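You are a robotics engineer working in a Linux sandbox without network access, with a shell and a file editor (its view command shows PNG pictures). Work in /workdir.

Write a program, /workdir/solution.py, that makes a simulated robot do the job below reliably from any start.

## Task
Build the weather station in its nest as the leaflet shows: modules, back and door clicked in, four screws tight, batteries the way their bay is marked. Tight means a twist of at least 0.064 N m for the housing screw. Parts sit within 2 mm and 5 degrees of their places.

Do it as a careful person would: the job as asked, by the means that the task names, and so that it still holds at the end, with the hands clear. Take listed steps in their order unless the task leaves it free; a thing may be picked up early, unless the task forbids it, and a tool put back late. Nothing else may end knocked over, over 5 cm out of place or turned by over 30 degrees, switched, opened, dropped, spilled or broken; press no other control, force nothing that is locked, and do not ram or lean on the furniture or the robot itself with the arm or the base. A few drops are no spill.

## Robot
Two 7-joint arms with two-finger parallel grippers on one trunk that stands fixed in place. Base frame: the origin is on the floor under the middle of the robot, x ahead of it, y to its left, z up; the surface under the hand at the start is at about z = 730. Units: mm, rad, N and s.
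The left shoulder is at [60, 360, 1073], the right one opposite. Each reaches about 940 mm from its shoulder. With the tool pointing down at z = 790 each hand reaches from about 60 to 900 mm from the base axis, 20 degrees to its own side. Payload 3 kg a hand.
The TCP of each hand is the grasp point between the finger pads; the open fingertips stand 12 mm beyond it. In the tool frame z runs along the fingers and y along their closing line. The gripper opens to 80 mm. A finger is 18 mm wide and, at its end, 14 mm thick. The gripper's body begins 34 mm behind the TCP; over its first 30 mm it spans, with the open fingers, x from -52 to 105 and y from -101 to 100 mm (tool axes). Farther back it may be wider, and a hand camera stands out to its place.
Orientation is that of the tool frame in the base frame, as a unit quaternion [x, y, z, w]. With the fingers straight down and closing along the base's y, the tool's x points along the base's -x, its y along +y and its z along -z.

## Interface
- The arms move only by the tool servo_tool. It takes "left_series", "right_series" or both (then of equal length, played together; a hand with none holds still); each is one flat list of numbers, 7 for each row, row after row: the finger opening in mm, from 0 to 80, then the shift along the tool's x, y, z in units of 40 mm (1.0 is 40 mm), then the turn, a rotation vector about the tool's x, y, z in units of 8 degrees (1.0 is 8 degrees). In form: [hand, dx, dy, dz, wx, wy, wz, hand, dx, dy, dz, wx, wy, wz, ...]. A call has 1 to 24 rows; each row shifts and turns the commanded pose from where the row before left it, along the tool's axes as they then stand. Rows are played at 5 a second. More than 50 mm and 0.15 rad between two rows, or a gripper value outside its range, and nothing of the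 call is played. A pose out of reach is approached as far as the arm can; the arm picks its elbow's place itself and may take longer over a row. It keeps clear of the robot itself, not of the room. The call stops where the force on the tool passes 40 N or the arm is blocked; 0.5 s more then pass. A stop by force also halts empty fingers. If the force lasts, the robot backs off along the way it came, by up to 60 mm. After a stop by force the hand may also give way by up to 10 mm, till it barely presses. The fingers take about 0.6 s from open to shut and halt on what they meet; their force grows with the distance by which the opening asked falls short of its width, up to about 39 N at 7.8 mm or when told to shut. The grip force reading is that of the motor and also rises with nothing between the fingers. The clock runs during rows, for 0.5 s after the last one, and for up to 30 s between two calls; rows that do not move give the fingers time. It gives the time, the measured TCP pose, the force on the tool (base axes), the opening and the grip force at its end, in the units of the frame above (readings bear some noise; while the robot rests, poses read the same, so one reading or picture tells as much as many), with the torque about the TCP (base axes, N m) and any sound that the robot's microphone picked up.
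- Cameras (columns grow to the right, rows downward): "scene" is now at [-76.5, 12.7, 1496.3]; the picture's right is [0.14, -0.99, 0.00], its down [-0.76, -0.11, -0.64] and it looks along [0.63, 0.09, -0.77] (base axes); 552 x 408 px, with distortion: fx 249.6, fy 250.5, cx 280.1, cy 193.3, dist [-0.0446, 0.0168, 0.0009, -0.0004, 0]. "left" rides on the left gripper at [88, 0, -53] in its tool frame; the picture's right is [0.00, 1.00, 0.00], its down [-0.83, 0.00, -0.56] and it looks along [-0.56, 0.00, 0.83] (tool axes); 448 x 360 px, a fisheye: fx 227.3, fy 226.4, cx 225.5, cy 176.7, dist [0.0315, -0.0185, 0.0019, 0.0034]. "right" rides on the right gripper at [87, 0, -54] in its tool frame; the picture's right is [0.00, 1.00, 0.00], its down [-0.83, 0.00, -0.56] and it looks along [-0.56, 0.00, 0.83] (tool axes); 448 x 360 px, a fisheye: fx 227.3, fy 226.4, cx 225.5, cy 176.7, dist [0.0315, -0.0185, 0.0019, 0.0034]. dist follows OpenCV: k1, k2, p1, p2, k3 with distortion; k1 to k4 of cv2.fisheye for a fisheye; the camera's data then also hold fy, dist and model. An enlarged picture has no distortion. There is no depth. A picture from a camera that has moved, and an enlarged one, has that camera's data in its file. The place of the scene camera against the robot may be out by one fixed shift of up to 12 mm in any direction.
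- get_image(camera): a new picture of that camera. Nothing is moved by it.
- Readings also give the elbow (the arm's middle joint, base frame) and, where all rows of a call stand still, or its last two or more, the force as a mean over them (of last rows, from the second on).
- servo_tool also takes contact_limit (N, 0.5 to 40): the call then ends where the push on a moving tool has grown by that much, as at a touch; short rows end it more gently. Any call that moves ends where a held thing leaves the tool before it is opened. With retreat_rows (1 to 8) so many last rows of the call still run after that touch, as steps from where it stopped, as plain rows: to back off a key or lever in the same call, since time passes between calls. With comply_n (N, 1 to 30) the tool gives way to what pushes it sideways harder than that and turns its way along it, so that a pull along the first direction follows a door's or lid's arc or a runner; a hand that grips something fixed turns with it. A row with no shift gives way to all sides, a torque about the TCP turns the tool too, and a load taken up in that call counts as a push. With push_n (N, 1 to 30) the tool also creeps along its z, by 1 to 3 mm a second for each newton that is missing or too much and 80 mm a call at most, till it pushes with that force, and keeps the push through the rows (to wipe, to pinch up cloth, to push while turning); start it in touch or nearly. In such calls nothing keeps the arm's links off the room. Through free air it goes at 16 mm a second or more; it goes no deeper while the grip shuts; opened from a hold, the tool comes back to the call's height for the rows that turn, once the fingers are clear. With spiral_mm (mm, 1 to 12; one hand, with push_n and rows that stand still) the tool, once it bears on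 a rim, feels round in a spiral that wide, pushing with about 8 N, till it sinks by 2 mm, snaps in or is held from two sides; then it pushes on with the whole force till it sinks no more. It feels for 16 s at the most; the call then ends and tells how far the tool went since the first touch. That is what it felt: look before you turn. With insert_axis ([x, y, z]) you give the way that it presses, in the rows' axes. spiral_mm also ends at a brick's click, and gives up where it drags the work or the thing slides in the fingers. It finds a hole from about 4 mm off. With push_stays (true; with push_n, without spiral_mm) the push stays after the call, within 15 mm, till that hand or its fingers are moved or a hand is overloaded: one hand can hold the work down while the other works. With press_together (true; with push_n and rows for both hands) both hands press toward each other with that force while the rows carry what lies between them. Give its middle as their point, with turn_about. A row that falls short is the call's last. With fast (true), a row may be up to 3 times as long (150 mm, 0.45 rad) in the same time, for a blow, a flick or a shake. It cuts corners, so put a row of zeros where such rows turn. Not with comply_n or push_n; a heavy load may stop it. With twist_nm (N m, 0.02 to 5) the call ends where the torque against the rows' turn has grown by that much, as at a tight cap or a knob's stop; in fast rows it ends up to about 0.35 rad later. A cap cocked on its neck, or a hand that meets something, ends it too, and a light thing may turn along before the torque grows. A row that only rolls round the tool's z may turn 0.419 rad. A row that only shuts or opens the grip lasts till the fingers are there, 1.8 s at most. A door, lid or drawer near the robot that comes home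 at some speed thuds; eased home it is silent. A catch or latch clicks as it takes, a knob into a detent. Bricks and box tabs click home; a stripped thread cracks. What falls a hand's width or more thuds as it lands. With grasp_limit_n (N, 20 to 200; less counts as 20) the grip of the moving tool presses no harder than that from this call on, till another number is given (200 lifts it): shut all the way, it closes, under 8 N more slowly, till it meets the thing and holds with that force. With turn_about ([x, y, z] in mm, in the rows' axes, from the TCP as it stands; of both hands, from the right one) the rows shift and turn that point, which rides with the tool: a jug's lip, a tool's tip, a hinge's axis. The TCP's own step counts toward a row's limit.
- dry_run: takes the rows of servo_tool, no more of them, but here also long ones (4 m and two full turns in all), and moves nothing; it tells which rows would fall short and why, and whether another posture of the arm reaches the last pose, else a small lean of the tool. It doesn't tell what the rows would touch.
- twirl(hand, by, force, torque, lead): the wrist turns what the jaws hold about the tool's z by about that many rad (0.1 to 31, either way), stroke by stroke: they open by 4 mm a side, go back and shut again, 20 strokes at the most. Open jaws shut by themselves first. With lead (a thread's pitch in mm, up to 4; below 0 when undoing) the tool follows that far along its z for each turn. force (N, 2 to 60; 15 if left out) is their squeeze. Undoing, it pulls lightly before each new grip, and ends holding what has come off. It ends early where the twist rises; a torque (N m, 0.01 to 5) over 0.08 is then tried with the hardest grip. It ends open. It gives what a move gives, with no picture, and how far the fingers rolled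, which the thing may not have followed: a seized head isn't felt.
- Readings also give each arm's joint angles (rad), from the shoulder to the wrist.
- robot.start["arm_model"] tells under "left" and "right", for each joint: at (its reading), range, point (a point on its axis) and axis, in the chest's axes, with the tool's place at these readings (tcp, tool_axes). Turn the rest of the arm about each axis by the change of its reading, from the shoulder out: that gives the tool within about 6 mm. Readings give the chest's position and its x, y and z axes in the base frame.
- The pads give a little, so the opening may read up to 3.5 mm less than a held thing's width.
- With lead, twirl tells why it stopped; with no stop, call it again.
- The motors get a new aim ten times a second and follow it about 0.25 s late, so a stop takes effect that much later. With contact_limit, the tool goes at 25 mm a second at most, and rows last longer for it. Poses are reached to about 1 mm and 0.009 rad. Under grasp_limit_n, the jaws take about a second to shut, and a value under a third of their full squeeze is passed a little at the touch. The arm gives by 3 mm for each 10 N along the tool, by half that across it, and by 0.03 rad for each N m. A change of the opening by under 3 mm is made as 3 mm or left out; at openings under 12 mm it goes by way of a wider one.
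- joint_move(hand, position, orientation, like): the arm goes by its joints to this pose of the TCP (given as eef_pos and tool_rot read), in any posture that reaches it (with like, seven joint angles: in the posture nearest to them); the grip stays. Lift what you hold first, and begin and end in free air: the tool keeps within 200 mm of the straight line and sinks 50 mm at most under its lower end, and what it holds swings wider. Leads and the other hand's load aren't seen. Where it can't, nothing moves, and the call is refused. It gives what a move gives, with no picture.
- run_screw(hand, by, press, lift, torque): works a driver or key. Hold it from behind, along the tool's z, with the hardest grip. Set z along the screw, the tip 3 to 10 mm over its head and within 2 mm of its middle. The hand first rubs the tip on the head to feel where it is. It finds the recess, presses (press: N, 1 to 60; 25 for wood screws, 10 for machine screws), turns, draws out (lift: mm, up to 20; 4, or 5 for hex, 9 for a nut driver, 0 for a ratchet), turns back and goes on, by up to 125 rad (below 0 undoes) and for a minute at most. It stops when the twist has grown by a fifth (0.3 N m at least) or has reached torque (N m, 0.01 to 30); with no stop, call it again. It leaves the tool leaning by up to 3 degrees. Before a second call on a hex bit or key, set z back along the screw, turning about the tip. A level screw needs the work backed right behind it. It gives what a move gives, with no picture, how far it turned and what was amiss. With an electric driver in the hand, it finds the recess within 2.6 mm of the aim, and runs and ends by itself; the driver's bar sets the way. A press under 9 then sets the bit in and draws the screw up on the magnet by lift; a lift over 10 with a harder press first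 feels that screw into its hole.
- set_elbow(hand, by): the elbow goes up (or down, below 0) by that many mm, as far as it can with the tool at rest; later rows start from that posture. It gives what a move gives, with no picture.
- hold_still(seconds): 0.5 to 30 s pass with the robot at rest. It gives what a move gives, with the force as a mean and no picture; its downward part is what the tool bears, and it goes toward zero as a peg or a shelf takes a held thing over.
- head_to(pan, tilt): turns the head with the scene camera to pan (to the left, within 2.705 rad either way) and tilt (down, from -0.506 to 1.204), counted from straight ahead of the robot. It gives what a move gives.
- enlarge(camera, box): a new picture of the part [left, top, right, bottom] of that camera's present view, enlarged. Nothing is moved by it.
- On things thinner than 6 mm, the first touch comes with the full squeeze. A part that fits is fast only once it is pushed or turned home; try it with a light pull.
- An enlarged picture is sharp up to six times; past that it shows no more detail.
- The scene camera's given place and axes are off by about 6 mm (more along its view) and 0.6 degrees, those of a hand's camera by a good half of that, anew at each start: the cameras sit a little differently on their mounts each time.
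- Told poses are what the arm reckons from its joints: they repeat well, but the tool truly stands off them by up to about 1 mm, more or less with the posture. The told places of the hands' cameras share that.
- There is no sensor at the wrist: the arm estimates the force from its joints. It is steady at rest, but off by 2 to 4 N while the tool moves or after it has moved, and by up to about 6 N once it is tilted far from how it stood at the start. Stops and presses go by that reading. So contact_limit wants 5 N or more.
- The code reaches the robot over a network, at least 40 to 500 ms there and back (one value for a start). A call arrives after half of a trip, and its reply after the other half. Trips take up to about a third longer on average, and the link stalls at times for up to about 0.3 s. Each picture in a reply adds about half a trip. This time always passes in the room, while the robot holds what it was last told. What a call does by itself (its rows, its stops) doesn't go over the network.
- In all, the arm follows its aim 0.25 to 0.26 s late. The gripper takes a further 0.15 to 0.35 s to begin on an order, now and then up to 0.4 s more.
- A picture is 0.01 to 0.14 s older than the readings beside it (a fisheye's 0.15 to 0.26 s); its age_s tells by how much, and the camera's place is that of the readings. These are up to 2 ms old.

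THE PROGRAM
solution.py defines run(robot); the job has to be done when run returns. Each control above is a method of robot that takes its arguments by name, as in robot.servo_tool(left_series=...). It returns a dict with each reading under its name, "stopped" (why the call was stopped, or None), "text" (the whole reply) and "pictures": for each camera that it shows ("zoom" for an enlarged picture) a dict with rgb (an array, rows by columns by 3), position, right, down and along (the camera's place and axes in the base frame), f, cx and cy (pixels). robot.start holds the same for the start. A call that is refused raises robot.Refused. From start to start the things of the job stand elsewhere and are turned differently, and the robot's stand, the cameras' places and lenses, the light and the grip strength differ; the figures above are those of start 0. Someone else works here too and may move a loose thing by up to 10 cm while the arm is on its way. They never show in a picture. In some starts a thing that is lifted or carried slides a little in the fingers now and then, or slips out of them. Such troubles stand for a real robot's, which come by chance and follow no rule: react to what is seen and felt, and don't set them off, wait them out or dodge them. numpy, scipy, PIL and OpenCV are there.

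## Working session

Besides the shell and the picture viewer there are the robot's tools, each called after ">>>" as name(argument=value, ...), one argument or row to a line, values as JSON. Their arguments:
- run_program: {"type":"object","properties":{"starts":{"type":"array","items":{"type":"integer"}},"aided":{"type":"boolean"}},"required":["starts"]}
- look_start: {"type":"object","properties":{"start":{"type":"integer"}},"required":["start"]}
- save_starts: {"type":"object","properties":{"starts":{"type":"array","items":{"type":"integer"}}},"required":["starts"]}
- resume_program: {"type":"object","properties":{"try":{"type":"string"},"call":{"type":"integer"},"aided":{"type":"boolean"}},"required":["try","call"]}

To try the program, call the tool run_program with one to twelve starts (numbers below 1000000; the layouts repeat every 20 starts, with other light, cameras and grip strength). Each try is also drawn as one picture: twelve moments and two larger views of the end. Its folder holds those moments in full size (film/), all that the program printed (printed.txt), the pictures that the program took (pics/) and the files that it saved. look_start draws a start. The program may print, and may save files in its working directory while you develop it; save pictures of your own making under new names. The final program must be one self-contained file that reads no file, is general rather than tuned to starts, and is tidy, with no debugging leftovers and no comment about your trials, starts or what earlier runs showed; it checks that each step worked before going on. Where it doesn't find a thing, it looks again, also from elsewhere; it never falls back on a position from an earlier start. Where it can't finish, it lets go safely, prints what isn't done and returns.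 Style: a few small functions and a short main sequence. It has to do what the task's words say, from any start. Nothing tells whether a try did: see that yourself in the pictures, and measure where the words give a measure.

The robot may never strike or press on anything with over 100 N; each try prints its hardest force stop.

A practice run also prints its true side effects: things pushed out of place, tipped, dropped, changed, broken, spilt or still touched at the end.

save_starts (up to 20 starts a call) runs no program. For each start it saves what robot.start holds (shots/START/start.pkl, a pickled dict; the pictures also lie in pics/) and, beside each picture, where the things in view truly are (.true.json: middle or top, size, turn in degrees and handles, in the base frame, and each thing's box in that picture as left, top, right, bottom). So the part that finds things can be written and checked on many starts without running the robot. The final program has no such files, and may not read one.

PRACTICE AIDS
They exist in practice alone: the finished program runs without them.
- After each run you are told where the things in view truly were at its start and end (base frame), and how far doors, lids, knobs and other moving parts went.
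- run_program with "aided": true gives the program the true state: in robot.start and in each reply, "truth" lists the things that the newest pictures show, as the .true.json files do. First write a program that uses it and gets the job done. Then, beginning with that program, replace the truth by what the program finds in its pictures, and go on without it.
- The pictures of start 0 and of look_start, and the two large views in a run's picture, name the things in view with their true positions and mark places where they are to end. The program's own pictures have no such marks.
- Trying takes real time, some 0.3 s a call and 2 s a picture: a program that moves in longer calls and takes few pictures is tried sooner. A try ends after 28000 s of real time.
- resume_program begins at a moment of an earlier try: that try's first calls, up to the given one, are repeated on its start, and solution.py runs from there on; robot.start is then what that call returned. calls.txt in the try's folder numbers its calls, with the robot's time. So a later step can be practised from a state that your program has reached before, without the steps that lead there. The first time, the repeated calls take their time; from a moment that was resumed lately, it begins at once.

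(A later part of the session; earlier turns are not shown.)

>>> run_program(
  starts=[0,1,2,4,5,6,8,13,18,11],
  aided=true,
)

```text
start 0: the program ran to its end; ended at 147 s after 109 calls; force stops 0; side effects: none; picture: runs/008_start0/film.png
truly, at the start (base frame, mm): display glass middle [466.0, 350.0, 747.0], turned -90.0 degrees; backlight panel middle [550.0, 350.0, 747.0], turned -90.0 degrees; speaker middle [563.0, -278.0, 745.0], turned -109.0 degrees; main board middle [668.0, -195.0, 752.0], turned -90.0 degrees; key block middle [606.0, -220.0, 749.0], turned 24.0 degrees; radio module middle [673.0, -63.0, 745.0], turned -158.0 degrees; pressure module middle [626.0, -79.0, 744.0], turned 35.0 degrees; station back housing middle [668.0, 355.0, 750.0], turned -90.0 degrees; housing screw middle [461.0, -21.0, 741.0], turned 53.0 degrees; housing screw middle [472.0, 28.0, 741.0], turned 149.0 degrees; housing screw middle [484.0, -34.0, 741.0], turned 178.0 degrees; battery door middle [483.0, -160.0, 749.0], turned -90.0 degrees; black and copper battery middle [477.0, -90.0, 745.0], turned 123.0 degrees; black and copper battery middle [619.0, -320.0, 745.0], turned 78.0 degrees; screw rack middle [468.0, 150.0, 743.0], turned 0.0 degrees; glass rest middle [508.0, 350.0, 742.0], turned -90.0 degrees
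truly, at the end (base frame, mm): display glass middle [466.0, 350.0, 747.0], turned -90.0 degrees; backlight panel middle [550.0, 350.0, 747.0], turned -90.0 degrees; speaker middle [563.0, -278.0, 745.0], turned -109.0 degrees; main board middle [668.0, -195.0, 752.0], turned -90.0 degrees; key block middle [606.0, -220.0, 749.0], turned 24.0 degrees; radio module middle [673.0, -63.0, 745.0], turned -158.0 degrees; pressure module middle [626.0, -79.0, 744.0], turned 35.0 degrees; station back housing middle [668.0, 355.0, 750.0], turned -90.0 degrees; housing screw middle [461.0, -21.0, 741.0], turned 53.0 degrees; housing screw middle [472.0, 28.0, 741.0], turned 149.0 degrees; housing screw middle [484.0, -34.0, 741.0], turned 178.0 degrees; battery door middle [483.0, -160.0, 749.0], turned -90.0 degrees; black and copper battery middle [477.0, -90.0, 745.0], turned 123.0 degrees; black and copper battery middle [619.0, -320.0, 745.0], turned 78.0 degrees; blue plug middle [624.0, -400.0, 736.0], turned 0.0 degrees; yellow plug middle [702.0, -400.0, 736.0], turned 0.0 degrees

start 1: the program ran to its end; ended at 117 s after 106 calls; force stops 0; side effects: none; picture: runs/008_start1/film.png
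truly, at the start (base frame, mm): display glass middle [516.0, 350.0, 747.0], turned -90.0 degrees; backlight panel middle [600.0, 350.0, 747.0], turned -90.0 degrees; speaker middle [590.0, -265.0, 745.0], turned 125.0 degrees; main board middle [718.0, -195.0, 752.0], turned -90.0 degrees; key block middle [623.0, -225.0, 749.0], turned -90.0 degrees; radio module middle [516.0, -68.0, 745.0], turned 117.0 degrees; pressure module middle [794.0, -195.0, 737.0], turned 163.0 degrees; station back housing middle [718.0, 355.0, 750.0], turned -90.0 degrees; housing screw middle [518.0, 201.0, 750.0], turned -90.0 degrees; battery door middle [533.0, -160.0, 749.0], turned -90.0 degrees; black and copper battery middle [603.0, -329.0, 745.0], turned 155.0 degrees; black and copper battery middle [725.0, -62.0, 745.0], turned 65.0 degrees; cover rest middle [533.0, -160.0, 742.0], turned -90.0 degrees; battery cradle middle [523.0, -265.0, 742.0], turned -90.0 degrees; circuit board rest middle [718.0, -195.0, 742.0], turned -90.0 degrees; glass rest middle [558.0, 350.0, 742.0], turned -90.0 degrees
truly, at the end (base frame, mm): display glass middle [516.0, 350.0, 747.0], turned -90.0 degrees; backlight panel middle [600.0, 350.0, 747.0], turned -90.0 degrees; speaker middle [590.0, -265.0, 745.0], turned 125.0 degrees; main board middle [718.0, -195.0, 752.0], turned -90.0 degrees; key block middle [623.0, -225.0, 749.0], turned -90.0 degrees; radio module middle [516.0, -68.0, 745.0], turned 117.0 degrees; pressure module middle [794.0, -195.0, 737.0], turned 163.0 degrees; station back housing middle [718.0, 355.0, 750.0], turned -90.0 degrees; housing screw middle [545.0, 82.0, 741.0], turned 90.0 degrees; battery door middle [533.0, -160.0, 749.0], turned -90.0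 degrees; black and copper battery middle [603.0, -329.0, 745.0], turned 155.0 degrees; black and copper battery middle [725.0, -62.0, 745.0], turned 65.0 degrees; circuit board rest middle [718.0, -195.0, 742.0], turned -90.0 degrees; station front housing middle [618.0, 75.0, 761.0], turned -90.0 degrees; assembly nest middle [618.0, 75.0, 746.0], turned -90.0 degrees; light blue kit board middle [598.0, 75.0, 734.0], turned -90.0 degrees

start 2: the program ran to its end; ended at 111 s after 103 calls; force stops 0; side effects: none; picture: runs/008_start2/film.png
truly, at the start (base frame, mm): display glass middle [416.0, 300.0, 747.0], turned -90.0 degrees; backlight panel middle [500.0, 300.0, 747.0], turned -90.0 degrees; speaker middle [506.0, -340.0, 745.0], turned 28.0 degrees; main board middle [618.0, -245.0, 752.0], turned -90.0 degrees; key block middle [531.0, -260.0, 749.0], turned -80.0 degrees; radio module middle [406.0, -400.0, 741.0], turned 6.0 degrees; pressure module middle [374.0, -392.0, 737.0], turned -179.0 degrees; station back housing middle [670.0, 335.0, 747.0], turned 8.0 degrees; housing screw middle [436.0, -50.0, 741.0], turned 97.0 degrees; housing screw middle [418.0, 117.0, 750.0], turned -90.0 degrees; housing screw middle [442.0, 31.0, 741.0], turned 162.0 degrees; housing screw middle [411.0, -52.0, 741.0], turned -157.0 degrees; battery door middle [433.0, -210.0, 749.0], turned -90.0 degrees; black and copper battery middle [665.0, -108.0, 745.0], turned 3.0 degrees; black and copper battery middle [355.0, -204.0, 745.0], turned -46.0 degrees; battery cradle middle [423.0, -315.0, 742.0], turned -90.0 degrees
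truly, at the end (base frame, mm): display glass middle [416.0, 300.0, 747.0], turned -90.0 degrees; backlight panel middle [500.0, 300.0, 747.0], turned -90.0 degrees; speaker middle [506.0, -340.0, 745.0], turned 28.0 degrees; main board middle [618.0, -245.0, 752.0], turned -90.0 degrees; key block middle [531.0, -260.0, 749.0], turned -80.0 degrees; radio module middle [406.0, -400.0, 741.0], turned 6.0 degrees; pressure module middle [374.0, -392.0, 737.0], turned -179.0 degrees; station back housing middle [670.0, 335.0, 747.0], turned 8.0 degrees; housing screw middle [436.0, -50.0, 741.0], turned 97.0 degrees; housing screw middle [418.0, 117.0, 750.0], turned -90.0 degrees; housing screw middle [442.0, 31.0, 741.0], turned 162.0 degrees; housing screw middle [411.0, -52.0, 741.0], turned -157.0 degrees; battery door middle [433.0, -210.0, 749.0], turned -90.0 degrees; black and copper battery middle [665.0, -108.0, 745.0], turned 3.0 degrees; black and copper battery middle [355.0, -204.0, 745.0], turned -46.0 degrees; cover rest middle [433.0, -210.0, 742.0], turned -90.0 degrees

start 4: the program ran to its end; ended at 149 s after 103 calls; force stops 0; side effects: none; picture: runs/008_start4/film.png
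truly, at the start (base frame, mm): display glass middle [566.0, 250.0, 747.0], turned -90.0 degrees; backlight panel middle [650.0, 250.0, 747.0], turned -90.0 degrees; speaker middle [673.0, -385.0, 745.0], turned -90.0 degrees; main board middle [768.0, -295.0, 752.0], turned -90.0 degrees; key block middle [644.0, -337.0, 749.0], turned -179.0 degrees; radio module middle [799.0, -1.0, 745.0], turned -24.0 degrees; pressure module middle [781.0, -404.0, 744.0], turned 37.0 degrees; station back housing middle [768.0, 255.0, 750.0], turned -90.0 degrees; battery door middle [583.0, -260.0, 749.0], turned -90.0 degrees; black and copper battery middle [706.0, -259.0, 745.0], turned 107.0 degrees; black and copper battery middle [584.0, -423.0, 745.0], turned 148.0 degrees; cover rest middle [583.0, -260.0, 742.0], turned -90.0 degrees; battery cradle middle [573.0, -365.0, 742.0], turned -90.0 degrees; cross screwdriver middle [518.0, -110.0, 753.0], turned -90.0 degrees; screw rack middle [568.0, 50.0, 743.0], turned 0.0 degrees; glass rest middle [608.0, 250.0, 742.0], turned -90.0 degrees
truly, at the end (base frame, mm): display glass middle [566.0, 250.0, 747.0], turned -90.0 degrees; backlight panel middle [650.0, 250.0, 747.0], turned -90.0 degrees; speaker middle [673.0, -385.0, 745.0], turned -90.0 degrees; main board middle [768.0, -295.0, 752.0], turned -90.0 degrees; key block middle [644.0, -337.0, 749.0], turned -179.0 degrees; radio module middle [799.0, -1.0, 745.0], turned -24.0 degrees; pressure module middle [781.0, -404.0, 744.0], turned 37.0 degrees; station back housing middle [768.0, 255.0, 750.0], turned -90.0 degrees; housing screw middle [575.0, -119.0, 741.0], turned 160.0 degrees; battery door middle [583.0, -260.0, 749.0], turned -90.0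 degrees; black and copper battery middle [706.0, -259.0, 745.0], turned 107.0 degrees; black and copper battery middle [584.0, -423.0, 745.0], turned 148.0 degrees; battery cradle middle [573.0, -365.0, 742.0], turned -90.0 degrees; blue plug middle [724.0, -500.0, 736.0], turned 0.0 degrees; cover rest middle [583.0, -260.0, 742.0], turned -90.0 degrees; red plug middle [763.0, -528.0, 736.0], turned 0.0 degrees

start 5: the program ran to its end; ended at 122 s after 103 calls; force stops 0; side effects: none; picture: runs/008_start5/film.png
truly, at the start (base frame, mm): display glass middle [566.0, 200.0, 747.0], turned -90.0 degrees; backlight panel middle [650.0, 200.0, 747.0], turned -90.0 degrees; speaker middle [701.0, -419.0, 745.0], turned 100.0 degrees; main board middle [768.0, -345.0, 752.0], turned -90.0 degrees; key block middle [673.0, -375.0, 749.0], turned -90.0 degrees; radio module middle [806.0, -80.0, 745.0], turned -81.0 degrees; pressure module middle [630.0, -497.0, 736.0], turned -70.0 degrees; station back housing middle [830.0, 264.0, 748.0], turned 176.0 degrees; battery door middle [583.0, -310.0, 749.0], turned -90.0 degrees; black and copper battery middle [633.0, -320.0, 745.0], turned -115.0 degrees; black and copper battery middle [524.0, -315.0, 745.0], turned 122.0 degrees; battery cradle middle [573.0, -415.0, 742.0], turned -90.0 degrees; screw rack middle [568.0, 0.0, 743.0], turned 0.0 degrees; cover rest middle [583.0, -310.0, 742.0], turned -90.0 degrees; cross screwdriver middle [518.0, -160.0, 753.0], turned -90.0 degrees; station front housing middle [668.0, -75.0, 761.0], turned -90.0 degrees
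truly, at the end (base frame, mm): display glass middle [566.0, 200.0, 747.0], turned -90.0 degrees; backlight panel middle [650.0, 200.0, 747.0], turned -90.0 degrees; speaker middle [701.0, -419.0, 745.0], turned 100.0 degrees; main board middle [768.0, -345.0, 752.0], turned -90.0 degrees; key block middle [673.0, -375.0, 749.0], turned -90.0 degrees; radio module middle [806.0, -80.0, 745.0], turned -81.0 degrees; pressure module middle [630.0, -497.0, 736.0], turned -70.0 degrees; station back housing middle [830.0, 264.0, 748.0], turned 176.0 degrees; housing screw middle [568.0, 51.0, 750.0], turned -90.0 degrees; housing screw middle [558.0, -146.0, 741.0], turned 116.0 degrees; housing screw middle [564.0, -108.0, 741.0], turned 177.0 degrees; housing screw middle [592.0, -4.0, 741.0], turned -112.0 degrees; battery door middle [583.0, -310.0, 749.0], turned -90.0 degrees; black and copper battery middle [633.0, -320.0, 745.0], turned -115.0 degrees; black and copper battery middle [524.0, -315.0, 745.0], turned 122.0 degrees; cover rest middle [583.0, -310.0, 742.0], turned -90.0 degrees

start 6: the program ran to its end; ended at 124 s after 103 calls; force stops 0; side effects: none; picture: runs/008_start6/film.png
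truly, at the start (base frame, mm): display glass middle [516.0, 250.0, 747.0], turned -90.0 degrees; backlight panel middle [600.0, 250.0, 747.0], turned -90.0 degrees; speaker middle [646.0, -362.0, 745.0], turned 107.0 degrees; main board middle [718.0, -295.0, 752.0], turned -90.0 degrees; key block middle [602.0, -357.0, 749.0], turned -32.0 degrees; radio module middle [785.0, -270.0, 743.0], turned 140.0 degrees; pressure module middle [430.0, -394.0, 744.0], turned 147.0 degrees; station back housing middle [718.0, 255.0, 750.0], turned -90.0 degrees; housing screw middle [518.0, 101.0, 750.0], turned -90.0 degrees; housing screw middle [509.0, -146.0, 741.0], turned 136.0 degrees; housing screw middle [535.0, -136.0, 741.0], turned -154.0 degrees; housing screw middle [507.0, -70.0, 741.0], turned -119.0 degrees; battery door middle [533.0, -260.0, 749.0], turned -90.0 degrees; black and copper battery middle [734.0, -152.0, 745.0], turned -158.0 degrees; black and copper battery middle [577.0, -465.0, 737.0], turned 128.0 degrees; cover rest middle [533.0, -260.0, 742.0], turned -90.0 degrees
truly, at the end (base frame, mm): display glass middle [516.0, 250.0, 747.0], turned -90.0 degrees; backlight panel middle [600.0, 250.0, 747.0], turned -90.0 degrees; speaker middle [646.0, -362.0, 745.0], turned 107.0 degrees; main board middle [718.0, -295.0, 752.0], turned -90.0 degrees; key block middle [602.0, -357.0, 749.0], turned -32.0 degrees; radio module middle [785.0, -270.0, 743.0], turned 140.0 degrees; pressure module middle [430.0, -394.0, 744.0], turned 147.0 degrees; station back housing middle [718.0, 255.0, 750.0], turned -90.0 degrees; housing screw middle [518.0, 101.0, 750.0], turned -90.0 degrees; housing screw middle [509.0, -146.0, 741.0], turned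 136.0 degrees; housing screw middle [535.0, -136.0, 741.0], turned -154.0 degrees; housing screw middle [507.0, -70.0, 741.0], turned -119.0 degrees; battery door middle [533.0, -260.0, 749.0], turned -90.0 degrees; black and copper battery middle [734.0, -152.0, 745.0], turned -158.0 degrees; black and copper battery middle [577.0, -465.0, 737.0], turned 128.0 degrees; blue plug middle [674.0, -500.0, 736.0], turned 0.0 degrees

start 8: the program ran to its end; ended at 135 s after 106 calls; force stops 0; side effects: none; picture: runs/008_start8/film.png
truly, at the start (base frame, mm): display glass middle [566.0, 200.0, 747.0], turned -90.0 degrees; backlight panel middle [650.0, 200.0, 747.0], turned -90.0 degrees; speaker middle [702.0, -443.0, 745.0], turned -71.0 degrees; main board middle [768.0, -345.0, 752.0], turned -90.0 degrees; key block middle [644.0, -380.0, 749.0], turned -76.0 degrees; radio module middle [799.0, -105.0, 745.0], turned 54.0 degrees; pressure module middle [506.0, -499.0, 737.0], turned 100.0 degrees; station back housing middle [768.0, 205.0, 750.0], turned -90.0 degrees; battery door middle [583.0, -310.0, 749.0], turned -90.0 degrees; black and copper battery middle [509.0, -356.0, 745.0], turned -130.0 degrees; black and copper battery middle [711.0, -389.0, 745.0], turned -88.0 degrees; screw rack middle [568.0, 0.0, 743.0], turned 0.0 degrees; battery cradle middle [573.0, -415.0, 742.0], turned -90.0 degrees; glass rest middle [608.0, 200.0, 742.0], turned -90.0 degrees; cover rest middle [583.0, -310.0, 742.0], turned -90.0 degrees; cross screwdriver middle [518.0, -160.0, 753.0], turned -90.0 degrees
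truly, at the end (base frame, mm): display glass middle [566.0, 200.0, 747.0], turned -90.0 degrees; backlight panel middle [650.0, 200.0, 747.0], turned -90.0 degrees; speaker middle [647.0, -408.0, 745.0], turned -66.0 degrees; main board middle [768.0, -345.0, 752.0], turned -90.0 degrees; key block middle [644.0, -380.0, 749.0], turned -76.0 degrees; radio module middle [799.0, -105.0, 745.0], turned 54.0 degrees; pressure module middle [506.0, -499.0, 737.0], turned 100.0 degrees; station back housing middle [768.0, 205.0, 750.0], turned -90.0 degrees; battery door middle [583.0, -310.0, 749.0], turned -90.0 degrees; black and copper battery middle [509.0, -356.0, 745.0], turned -130.0 degrees; black and copper battery middle [711.0, -389.0, 745.0], turned -88.0 degrees; circuit board rest middle [768.0, -345.0, 742.0], turned -90.0 degrees; battery cradle middle [573.0, -415.0, 742.0], turned -90.0 degrees; cover rest middle [583.0, -310.0, 742.0], turned -90.0 degrees; blue plug middle [724.0, -550.0, 736.0], turned 0.0 degrees; yellow plug middle [802.0, -550.0, 736.0], turned 0.0 degrees

start 13: the program ran to its end; ended at 130 s after 109 calls; force stops 0; side effects: none; picture: runs/008_start13/film.png
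truly, at the start (base frame, mm): display glass middle [466.0, 400.0, 747.0], turned -90.0 degrees; backlight panel middle [550.0, 400.0, 747.0], turned -90.0 degrees; speaker middle [564.0, -251.0, 745.0], turned 79.0 degrees; main board middle [668.0, -145.0, 752.0], turned -90.0 degrees; key block middle [547.0, -175.0, 749.0], turned 135.0 degrees; radio module middle [519.0, -298.0, 742.0], turned 132.0 degrees; pressure module middle [396.0, -207.0, 744.0], turned 173.0 degrees; station back housing middle [668.0, 405.0, 750.0], turned -90.0 degrees; housing screw middle [468.0, 251.0, 750.0], turned -90.0 degrees; housing screw middle [484.0, 103.0, 741.0], turned -123.0 degrees; housing screw middle [477.0, 59.0, 741.0], turned -79.0 degrees; housing screw middle [468.0, 149.0, 750.0], turned -90.0 degrees; battery door middle [483.0, -110.0, 749.0], turned -90.0 degrees; black and copper battery middle [415.0, -147.0, 745.0], turned 102.0 degrees; black and copper battery middle [594.0, -126.0, 745.0], turned 161.0 degrees; cover rest middle [483.0, -110.0, 742.0], turned -90.0 degrees
truly, at the end (base frame, mm): display glass middle [466.0, 400.0, 747.0], turned -90.0 degrees; backlight panel middle [550.0, 400.0, 747.0], turned -90.0 degrees; speaker middle [602.0, -194.0, 745.0], turned 81.0 degrees; main board middle [668.0, -145.0, 752.0], turned -90.0 degrees; key block middle [547.0, -175.0, 749.0], turned 135.0 degrees; radio module middle [519.0, -298.0, 742.0], turned 132.0 degrees; pressure module middle [396.0, -207.0, 744.0], turned 173.0 degrees; station back housing middle [668.0, 405.0, 750.0], turned -90.0 degrees; housing screw middle [484.0, 103.0, 741.0], turned -123.0 degrees; housing screw middle [477.0, 59.0, 741.0], turned -79.0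 degrees; battery door middle [483.0, -110.0, 749.0], turned -90.0 degrees; black and copper battery middle [415.0, -147.0, 745.0], turned 102.0 degrees; black and copper battery middle [594.0, -126.0, 745.0], turned 161.0 degrees; circuit board rest middle [668.0, -145.0, 742.0], turned -90.0 degrees; cover rest middle [483.0, -110.0, 742.0], turned -90.0 degrees; battery cradle middle [473.0, -215.0, 742.0], turned -90.0 degrees

start 18: the program ran to its end; ended at 137 s after 106 calls; force stops 0; side effects: none; picture: runs/008_start18/film.png
truly, at the start (base frame, mm): display glass middle [566.0, 400.0, 747.0], turned -90.0 degrees; backlight panel middle [650.0, 400.0, 747.0], turned -90.0 degrees; speaker middle [664.0, -239.0, 745.0], turned 85.0 degrees; main board middle [768.0, -145.0, 752.0], turned -90.0 degrees; key block middle [673.0, -175.0, 749.0], turned -90.0 degrees; radio module middle [785.0, 50.0, 745.0], turned -94.0 degrees; pressure module middle [702.0, -107.0, 744.0], turned 115.0 degrees; station back housing middle [768.0, 405.0, 750.0], turned -90.0 degrees; housing screw middle [568.0, 251.0, 750.0], turned -90.0 degrees; housing screw middle [571.0, 33.0, 741.0], turned -129.0 degrees; battery door middle [583.0, -110.0, 749.0], turned -90.0 degrees; black and copper battery middle [633.0, -315.0, 737.0], turned 164.0 degrees; black and copper battery middle [558.0, -313.0, 737.0], turned -135.0 degrees; screw rack middle [568.0, 200.0, 743.0], turned 0.0 degrees; battery cradle middle [573.0, -215.0, 742.0], turned -90.0 degrees; cover rest middle [583.0, -110.0, 742.0], turned -90.0 degrees
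truly, at the end (base frame, mm): display glass middle [566.0, 400.0, 747.0], turned -90.0 degrees; backlight panel middle [650.0, 400.0, 747.0], turned -90.0 degrees; speaker middle [664.0, -239.0, 745.0], turned 85.0 degrees; main board middle [768.0, -145.0, 752.0], turned -90.0 degrees; key block middle [673.0, -175.0, 749.0], turned -90.0 degrees; radio module middle [785.0, 50.0, 745.0], turned -94.0 degrees; pressure module middle [702.0, -107.0, 744.0], turned 115.0 degrees; station back housing middle [768.0, 405.0, 750.0], turned -90.0 degrees; housing screw middle [571.0, 33.0, 741.0], turned -129.0 degrees; battery door middle [583.0, -110.0, 749.0], turned -90.0 degrees; black and copper battery middle [633.0, -315.0, 737.0], turned 164.0 degrees; black and copper battery middle [521.0, -394.0, 737.0], turned -78.0 degrees; battery cradle middle [573.0, -215.0, 742.0], turned -90.0 degrees; blue plug middle [724.0, -350.0, 736.0], turned 0.0 degrees; cover rest middle [583.0, -110.0, 742.0], turned -90.0 degrees; red plug middle [763.0, -378.0, 736.0], turned 0.0 degrees

start 11: the program ran to its end; ended at 128 s after 109 calls; force stops 0; side effects: none; picture: runs/008_start11/film.png
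truly, at the start (base frame, mm): display glass middle [516.0, 350.0, 747.0], turned -90.0 degrees; backlight panel middle [600.0, 350.0, 747.0], turned -90.0 degrees; speaker middle [561.0, -217.0, 745.0], turned 8.0 degrees; main board middle [718.0, -195.0, 752.0], turned -90.0 degrees; key block middle [642.0, -266.0, 749.0], turned -128.0 degrees; radio module middle [443.0, -173.0, 745.0], turned 69.0 degrees; pressure module middle [531.0, -105.0, 744.0], turned -27.0 degrees; station back housing middle [718.0, 355.0, 750.0], turned -90.0 degrees; housing screw middle [535.0, 17.0, 741.0], turned -150.0 degrees; housing screw middle [518.0, 167.0, 750.0], turned -90.0 degrees; housing screw middle [543.0, 83.0, 741.0], turned -150.0 degrees; housing screw middle [517.0, 52.0, 741.0], turned 174.0 degrees; battery door middle [533.0, -160.0, 749.0], turned -90.0 degrees; black and copper battery middle [554.0, -349.0, 742.0], turned 61.0 degrees; black and copper battery middle [700.0, -307.0, 745.0], turned 67.0 degrees; screw rack middle [518.0, 150.0, 743.0], turned 0.0 degrees
truly, at the end (base frame, mm): display glass middle [516.0, 350.0, 747.0], turned -90.0 degrees; backlight panel middle [600.0, 350.0, 747.0], turned -90.0 degrees; speaker middle [561.0, -217.0, 745.0], turned 8.0 degrees; main board middle [718.0, -195.0, 752.0], turned -90.0 degrees; key block middle [642.0, -266.0, 749.0], turned -128.0 degrees; radio module middle [443.0, -173.0, 745.0], turned 69.0 degrees; pressure module middle [531.0, -105.0, 744.0], turned -27.0 degrees; station back housing middle [718.0, 355.0, 750.0], turned -90.0 degrees; battery door middle [533.0, -160.0, 749.0], turned -90.0 degrees; black and copper battery middle [554.0, -349.0, 742.0], turned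 61.0 degrees; black and copper battery middle [700.0, -307.0, 745.0], turned 67.0 degrees; blue plug middle [674.0, -400.0, 736.0], turned 0.0 degrees; yellow plug middle [752.0, -400.0, 736.0], turned 0.0 degrees; circuit board rest middle [718.0, -195.0, 742.0], turned -90.0 degrees; red plug middle [713.0, -428.0, 736.0], turned 0.0 degrees; green plug middle [791.0, -430.0, 735.0], turned 0.0 degrees
```

```bash
cd /workdir && ls && ls dev runs && cat dev/arm.py && cat dev/gather.py
```

```text
dev
pics
runs
shots
solution.py
start0
truth.txt
dev:
arm.py
calib.py
gather.py
lib0.py
m.png
m2.png
mont.py
ortho.py

runs:
002_start1
003_start0
004_start0
005_start0
006_start0
007_start0
007_start21
007_start42
007_start63
008_start0
008_start1
008_start11
008_start13
008_start18
008_start2
008_start4
008_start5
008_start6
008_start8
import cv2
import numpy as np
from scipy.optimize import least_squares
from scipy.spatial.transform import Rotation as Rot

inv, norm = np.linalg.inv, np.linalg.norm


class Trouble(Exception):
    """A step did not work out."""


# ---------------------------------------------------------------- poses (4x4)

def at(x=0.0, y=0.0, z=0.0):
    T = np.eye(4)
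    T[:3, 3] = x, y, z
    return T


def turn(x=0.0, y=0.0, z=0.0):
    """Rotation given as a rotation vector in degrees."""
    T = np.eye(4)
    T[:3, :3] = Rot.from_rotvec([x, y, z], degrees=True).as_matrix()
    return T


def rotvec(T):
    return Rot.from_matrix(T[:3, :3]).as_rotvec(degrees=True)


def apply(T, points):
    return np.asarray(points, float) @ T[:3, :3].T + T[:3, 3]


def wrap(angle, middle=0.0):
    return (angle - middle + 180) % 360 - 180 + middle


def lean_and_yaw(T):
    """Splits a rotation into a yaw and a following lean about a level axis."""
    axis = np.cross([0, 0, 1], T[:3, 2])
    lean = axis / (norm(axis) + 1e-9) * np.degrees(np.arctan2(norm(axis), T[2, 2]))
    rest = turn(*-lean) @ T
    return lean, np.degrees(np.arctan2(rest[1, 0], rest[0, 0]))


DOWN = turn(y=180)
TIP = 12.0


class Arm:
    def __init__(self, robot, name):
        self.robot, self.name = robot, name
        self.side = 1 if name == "left" else -1
        self.shoulder = np.array([60, 360 * self.side, 1073.0])
        self.read(robot.start)
        self.aim, self.jaws = self.pose, 80.0
        self.yaw = self.winding(self.pose)

    def read(self, reply):
        self.reply = reply
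        self.pose = at(*reply[self.name + "_eef_pos"])
        self.pose[:3, :3] = Rot.from_quat(reply[self.name + "_tool_rot"]).as_matrix()
        self.width = reply[self.name + "_opening"]
        self.force = np.array(reply[self.name + "_contact_force"])
        return reply

    def mid_yaw(self, T):
        dx, dy, _ = T[:3, 3] - self.shoulder
        return np.degrees(np.arctan2(dy, dx)) - 45 * self.side

    def winding(self, T):
        return wrap(lean_and_yaw(T @ DOWN)[1], self.mid_yaw(T))

    def stretch(self, T):
        d = apply(T, [0, 0, -207]) - self.shoulder
        along = d @ T[:3, 2]
        return np.hypot(along, norm(d - along * T[:3, 2]) - 88)

    def reaches(self, T):
        return self.stretch(T) < 705 and abs(self.winding(T) - self.mid_yaw(T)) < 148

    def play(self, rows, **options):
        series = [float(v) for row in rows for v in (self.jaws, *row)]
        return self.read(self.robot.servo_tool(**{self.name + "_series": series}, **options))

    def resync(self):
        self.aim = self.pose
        self.yaw = wrap(lean_and_yaw(self.pose @ DOWN)[1], self.yaw)

    def rows_to(self, T, step):
        lean0, lean1 = lean_and_yaw(self.aim @ DOWN)[0], lean_and_yaw(T @ DOWN)[0]
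        p0, p1, yaw1 = self.aim[:3, 3], T[:3, 3], self.winding(T)
        n = int(max(norm(p1 - p0) / step, (norm(lean1 - lean0) + abs(yaw1 - self.yaw)) / 8.3)) + 1
        path = [at(*p0 + t * (p1 - p0)) @ turn(*lean0 + t * (lean1 - lean0))
                @ turn(z=self.yaw + t * (yaw1 - self.yaw)) @ DOWN for t in np.linspace(0, 1, n + 1)]
        steps = [inv(a) @ b for a, b in zip(path, path[1:])]
        self.aim, self.yaw = T, yaw1
        return [np.r_[s[:3, 3] / 40, rotvec(s) / 8] for s in steps]

    def move(self, *poses, step=45.0, settle=2):
        rows = [row for T in poses for row in self.rows_to(T, step)] + [np.zeros(6)] * settle
        for k in range(0, len(rows), 24):
            if self.play(rows[k:k + 24])["stopped"]:
                self.resync()
                raise Trouble(self.reply["stopped"])
        error = inv(self.aim) @ self.pose
        if norm(error[:3, 3]) > 4 or norm(rotvec(error)) > 2:
            self.resync()
            raise Trouble(f"the {self.name} hand fell short of its aim")

    def touch(self, T, step=0.8, limit=5):
        rows = self.rows_to(T, step)
        for k in range(0, len(rows), 24):
            if self.play(rows[k:k + 24], contact_limit=limit)["stopped"]:
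                self.resync()
                return True
        return False

    def grip(self, jaws, **options):
        self.jaws = jaws
        return self.play([np.zeros(6)], **options)
import pickle
LOG=[]
def zoom(H,pt,half,tag,truth=None):
    c=np.array([87,0,-54]); d=apply(inv(H.pose),pt)-c
    x,y,z=d@[0,1,0],d@[-.828,0,-.56],d@[-.56,0,.828]
    r=np.hypot(x,y)+1e-9; th=np.arctan2(r,z); th=th*(1+.0315*th**2-.0185*th**4)
    u,v=225.5+227.3*th*x/r,176.7+226.4*th*y/r
    h=227*np.arctan(half/np.linalg.norm(d))
    b=[int(max(0,u-h)),int(max(0,v-h)),int(min(448,u+h)),int(min(360,v+h))]
    r=H.robot.enlarge(camera=H.name,box=b)
    LOG.append(dict(tag=tag,hand=H.name,pic=r['pictures']['zoom'],pose=H.pose,w=H.width,truth=truth,box=b))
    return r
def run(robot):
    L,A=Arm(robot,'left'),Arm(robot,'right')
    tr=list(robot.start['truth'])
    g=[t for t in tr if t['name']=='display glass'][0]['centre']
    N=np.array([g[0]+102,g[1]-275,745.])
    def go(H,p,yaw=0):
        for lean in (0,5,10,15,20,25):
            d=(np.array(p)-H.shoulder)*[1,1,0]; d/=norm(d)
            T=at(*p)@turn(*np.cross(d,[0,0,1])*lean)@turn(z=yaw)@DOWN
            if H.stretch(T)<700: break
        try: H.move(T)
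        except Trouble as e: print('trouble',e,p,H.stretch(T),H.reply['text'][-300:])
    for H in (L,A): zoom(H,apply(H.pose,[-30,0,250]),420,'start')
    for H,O,sg in ((L,A,1),(A,L,-1)):
        go(O,[400,-sg*450,1000])
        for yaw,dz,dx in ((0,220,0),(0,100,-20),(-sg*80,150,0)):
            go(H,N+[dx,sg*20,dz],yaw)
            zoom(H,N+[0,0,20],135,'nest')
        go(H,N+[-60,0,110]); H.grip(0); H.move(H.aim)
        zoom(H,apply(H.pose,[0,0,2]),20,'pad'); H.grip(80)
        for c in ([[0,290],[-100,0]] if sg>0 else [[0,-290],[0,-50]]):
            go(H,N+[c[0],c[1],230 if c[0]==0 else 120]); r=zoom(H,N+[*c,0],260 if c[0]==0 else 170,'survey'); tr+=r.get('truth',[])
        done=[]
        for t in tr:
            left=t['name'] in('display glass','backlight panel','station back housing','housing screw')
            if left!=(sg>0) or any(w in t['name'] for w in('rest','rack','cradle','driver','front','nest','kit','leaflet')): continue
            if any(norm(np.array(t['centre'])-c)<3 for c in done) or t['name'] not in ('display glass','backlight panel','station back housing','housing screw','speaker','main board','key block','radio module','pressure module','battery door','black and copper battery'): continue
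            c=np.array(t['centre']); done.append(c); half=norm(t['size'])/2
            go(H,c+[0,0,120]); zoom(H,c,half+20,'hover',t)
            if c[0]<N[0]+110:
                go(H,c+[0,0,45]); zoom(H,c,half+8,'near',t); go(H,c+[0,0,90])
    pickle.dump((N,LOG,tr),open('log.pkl','wb'))
```

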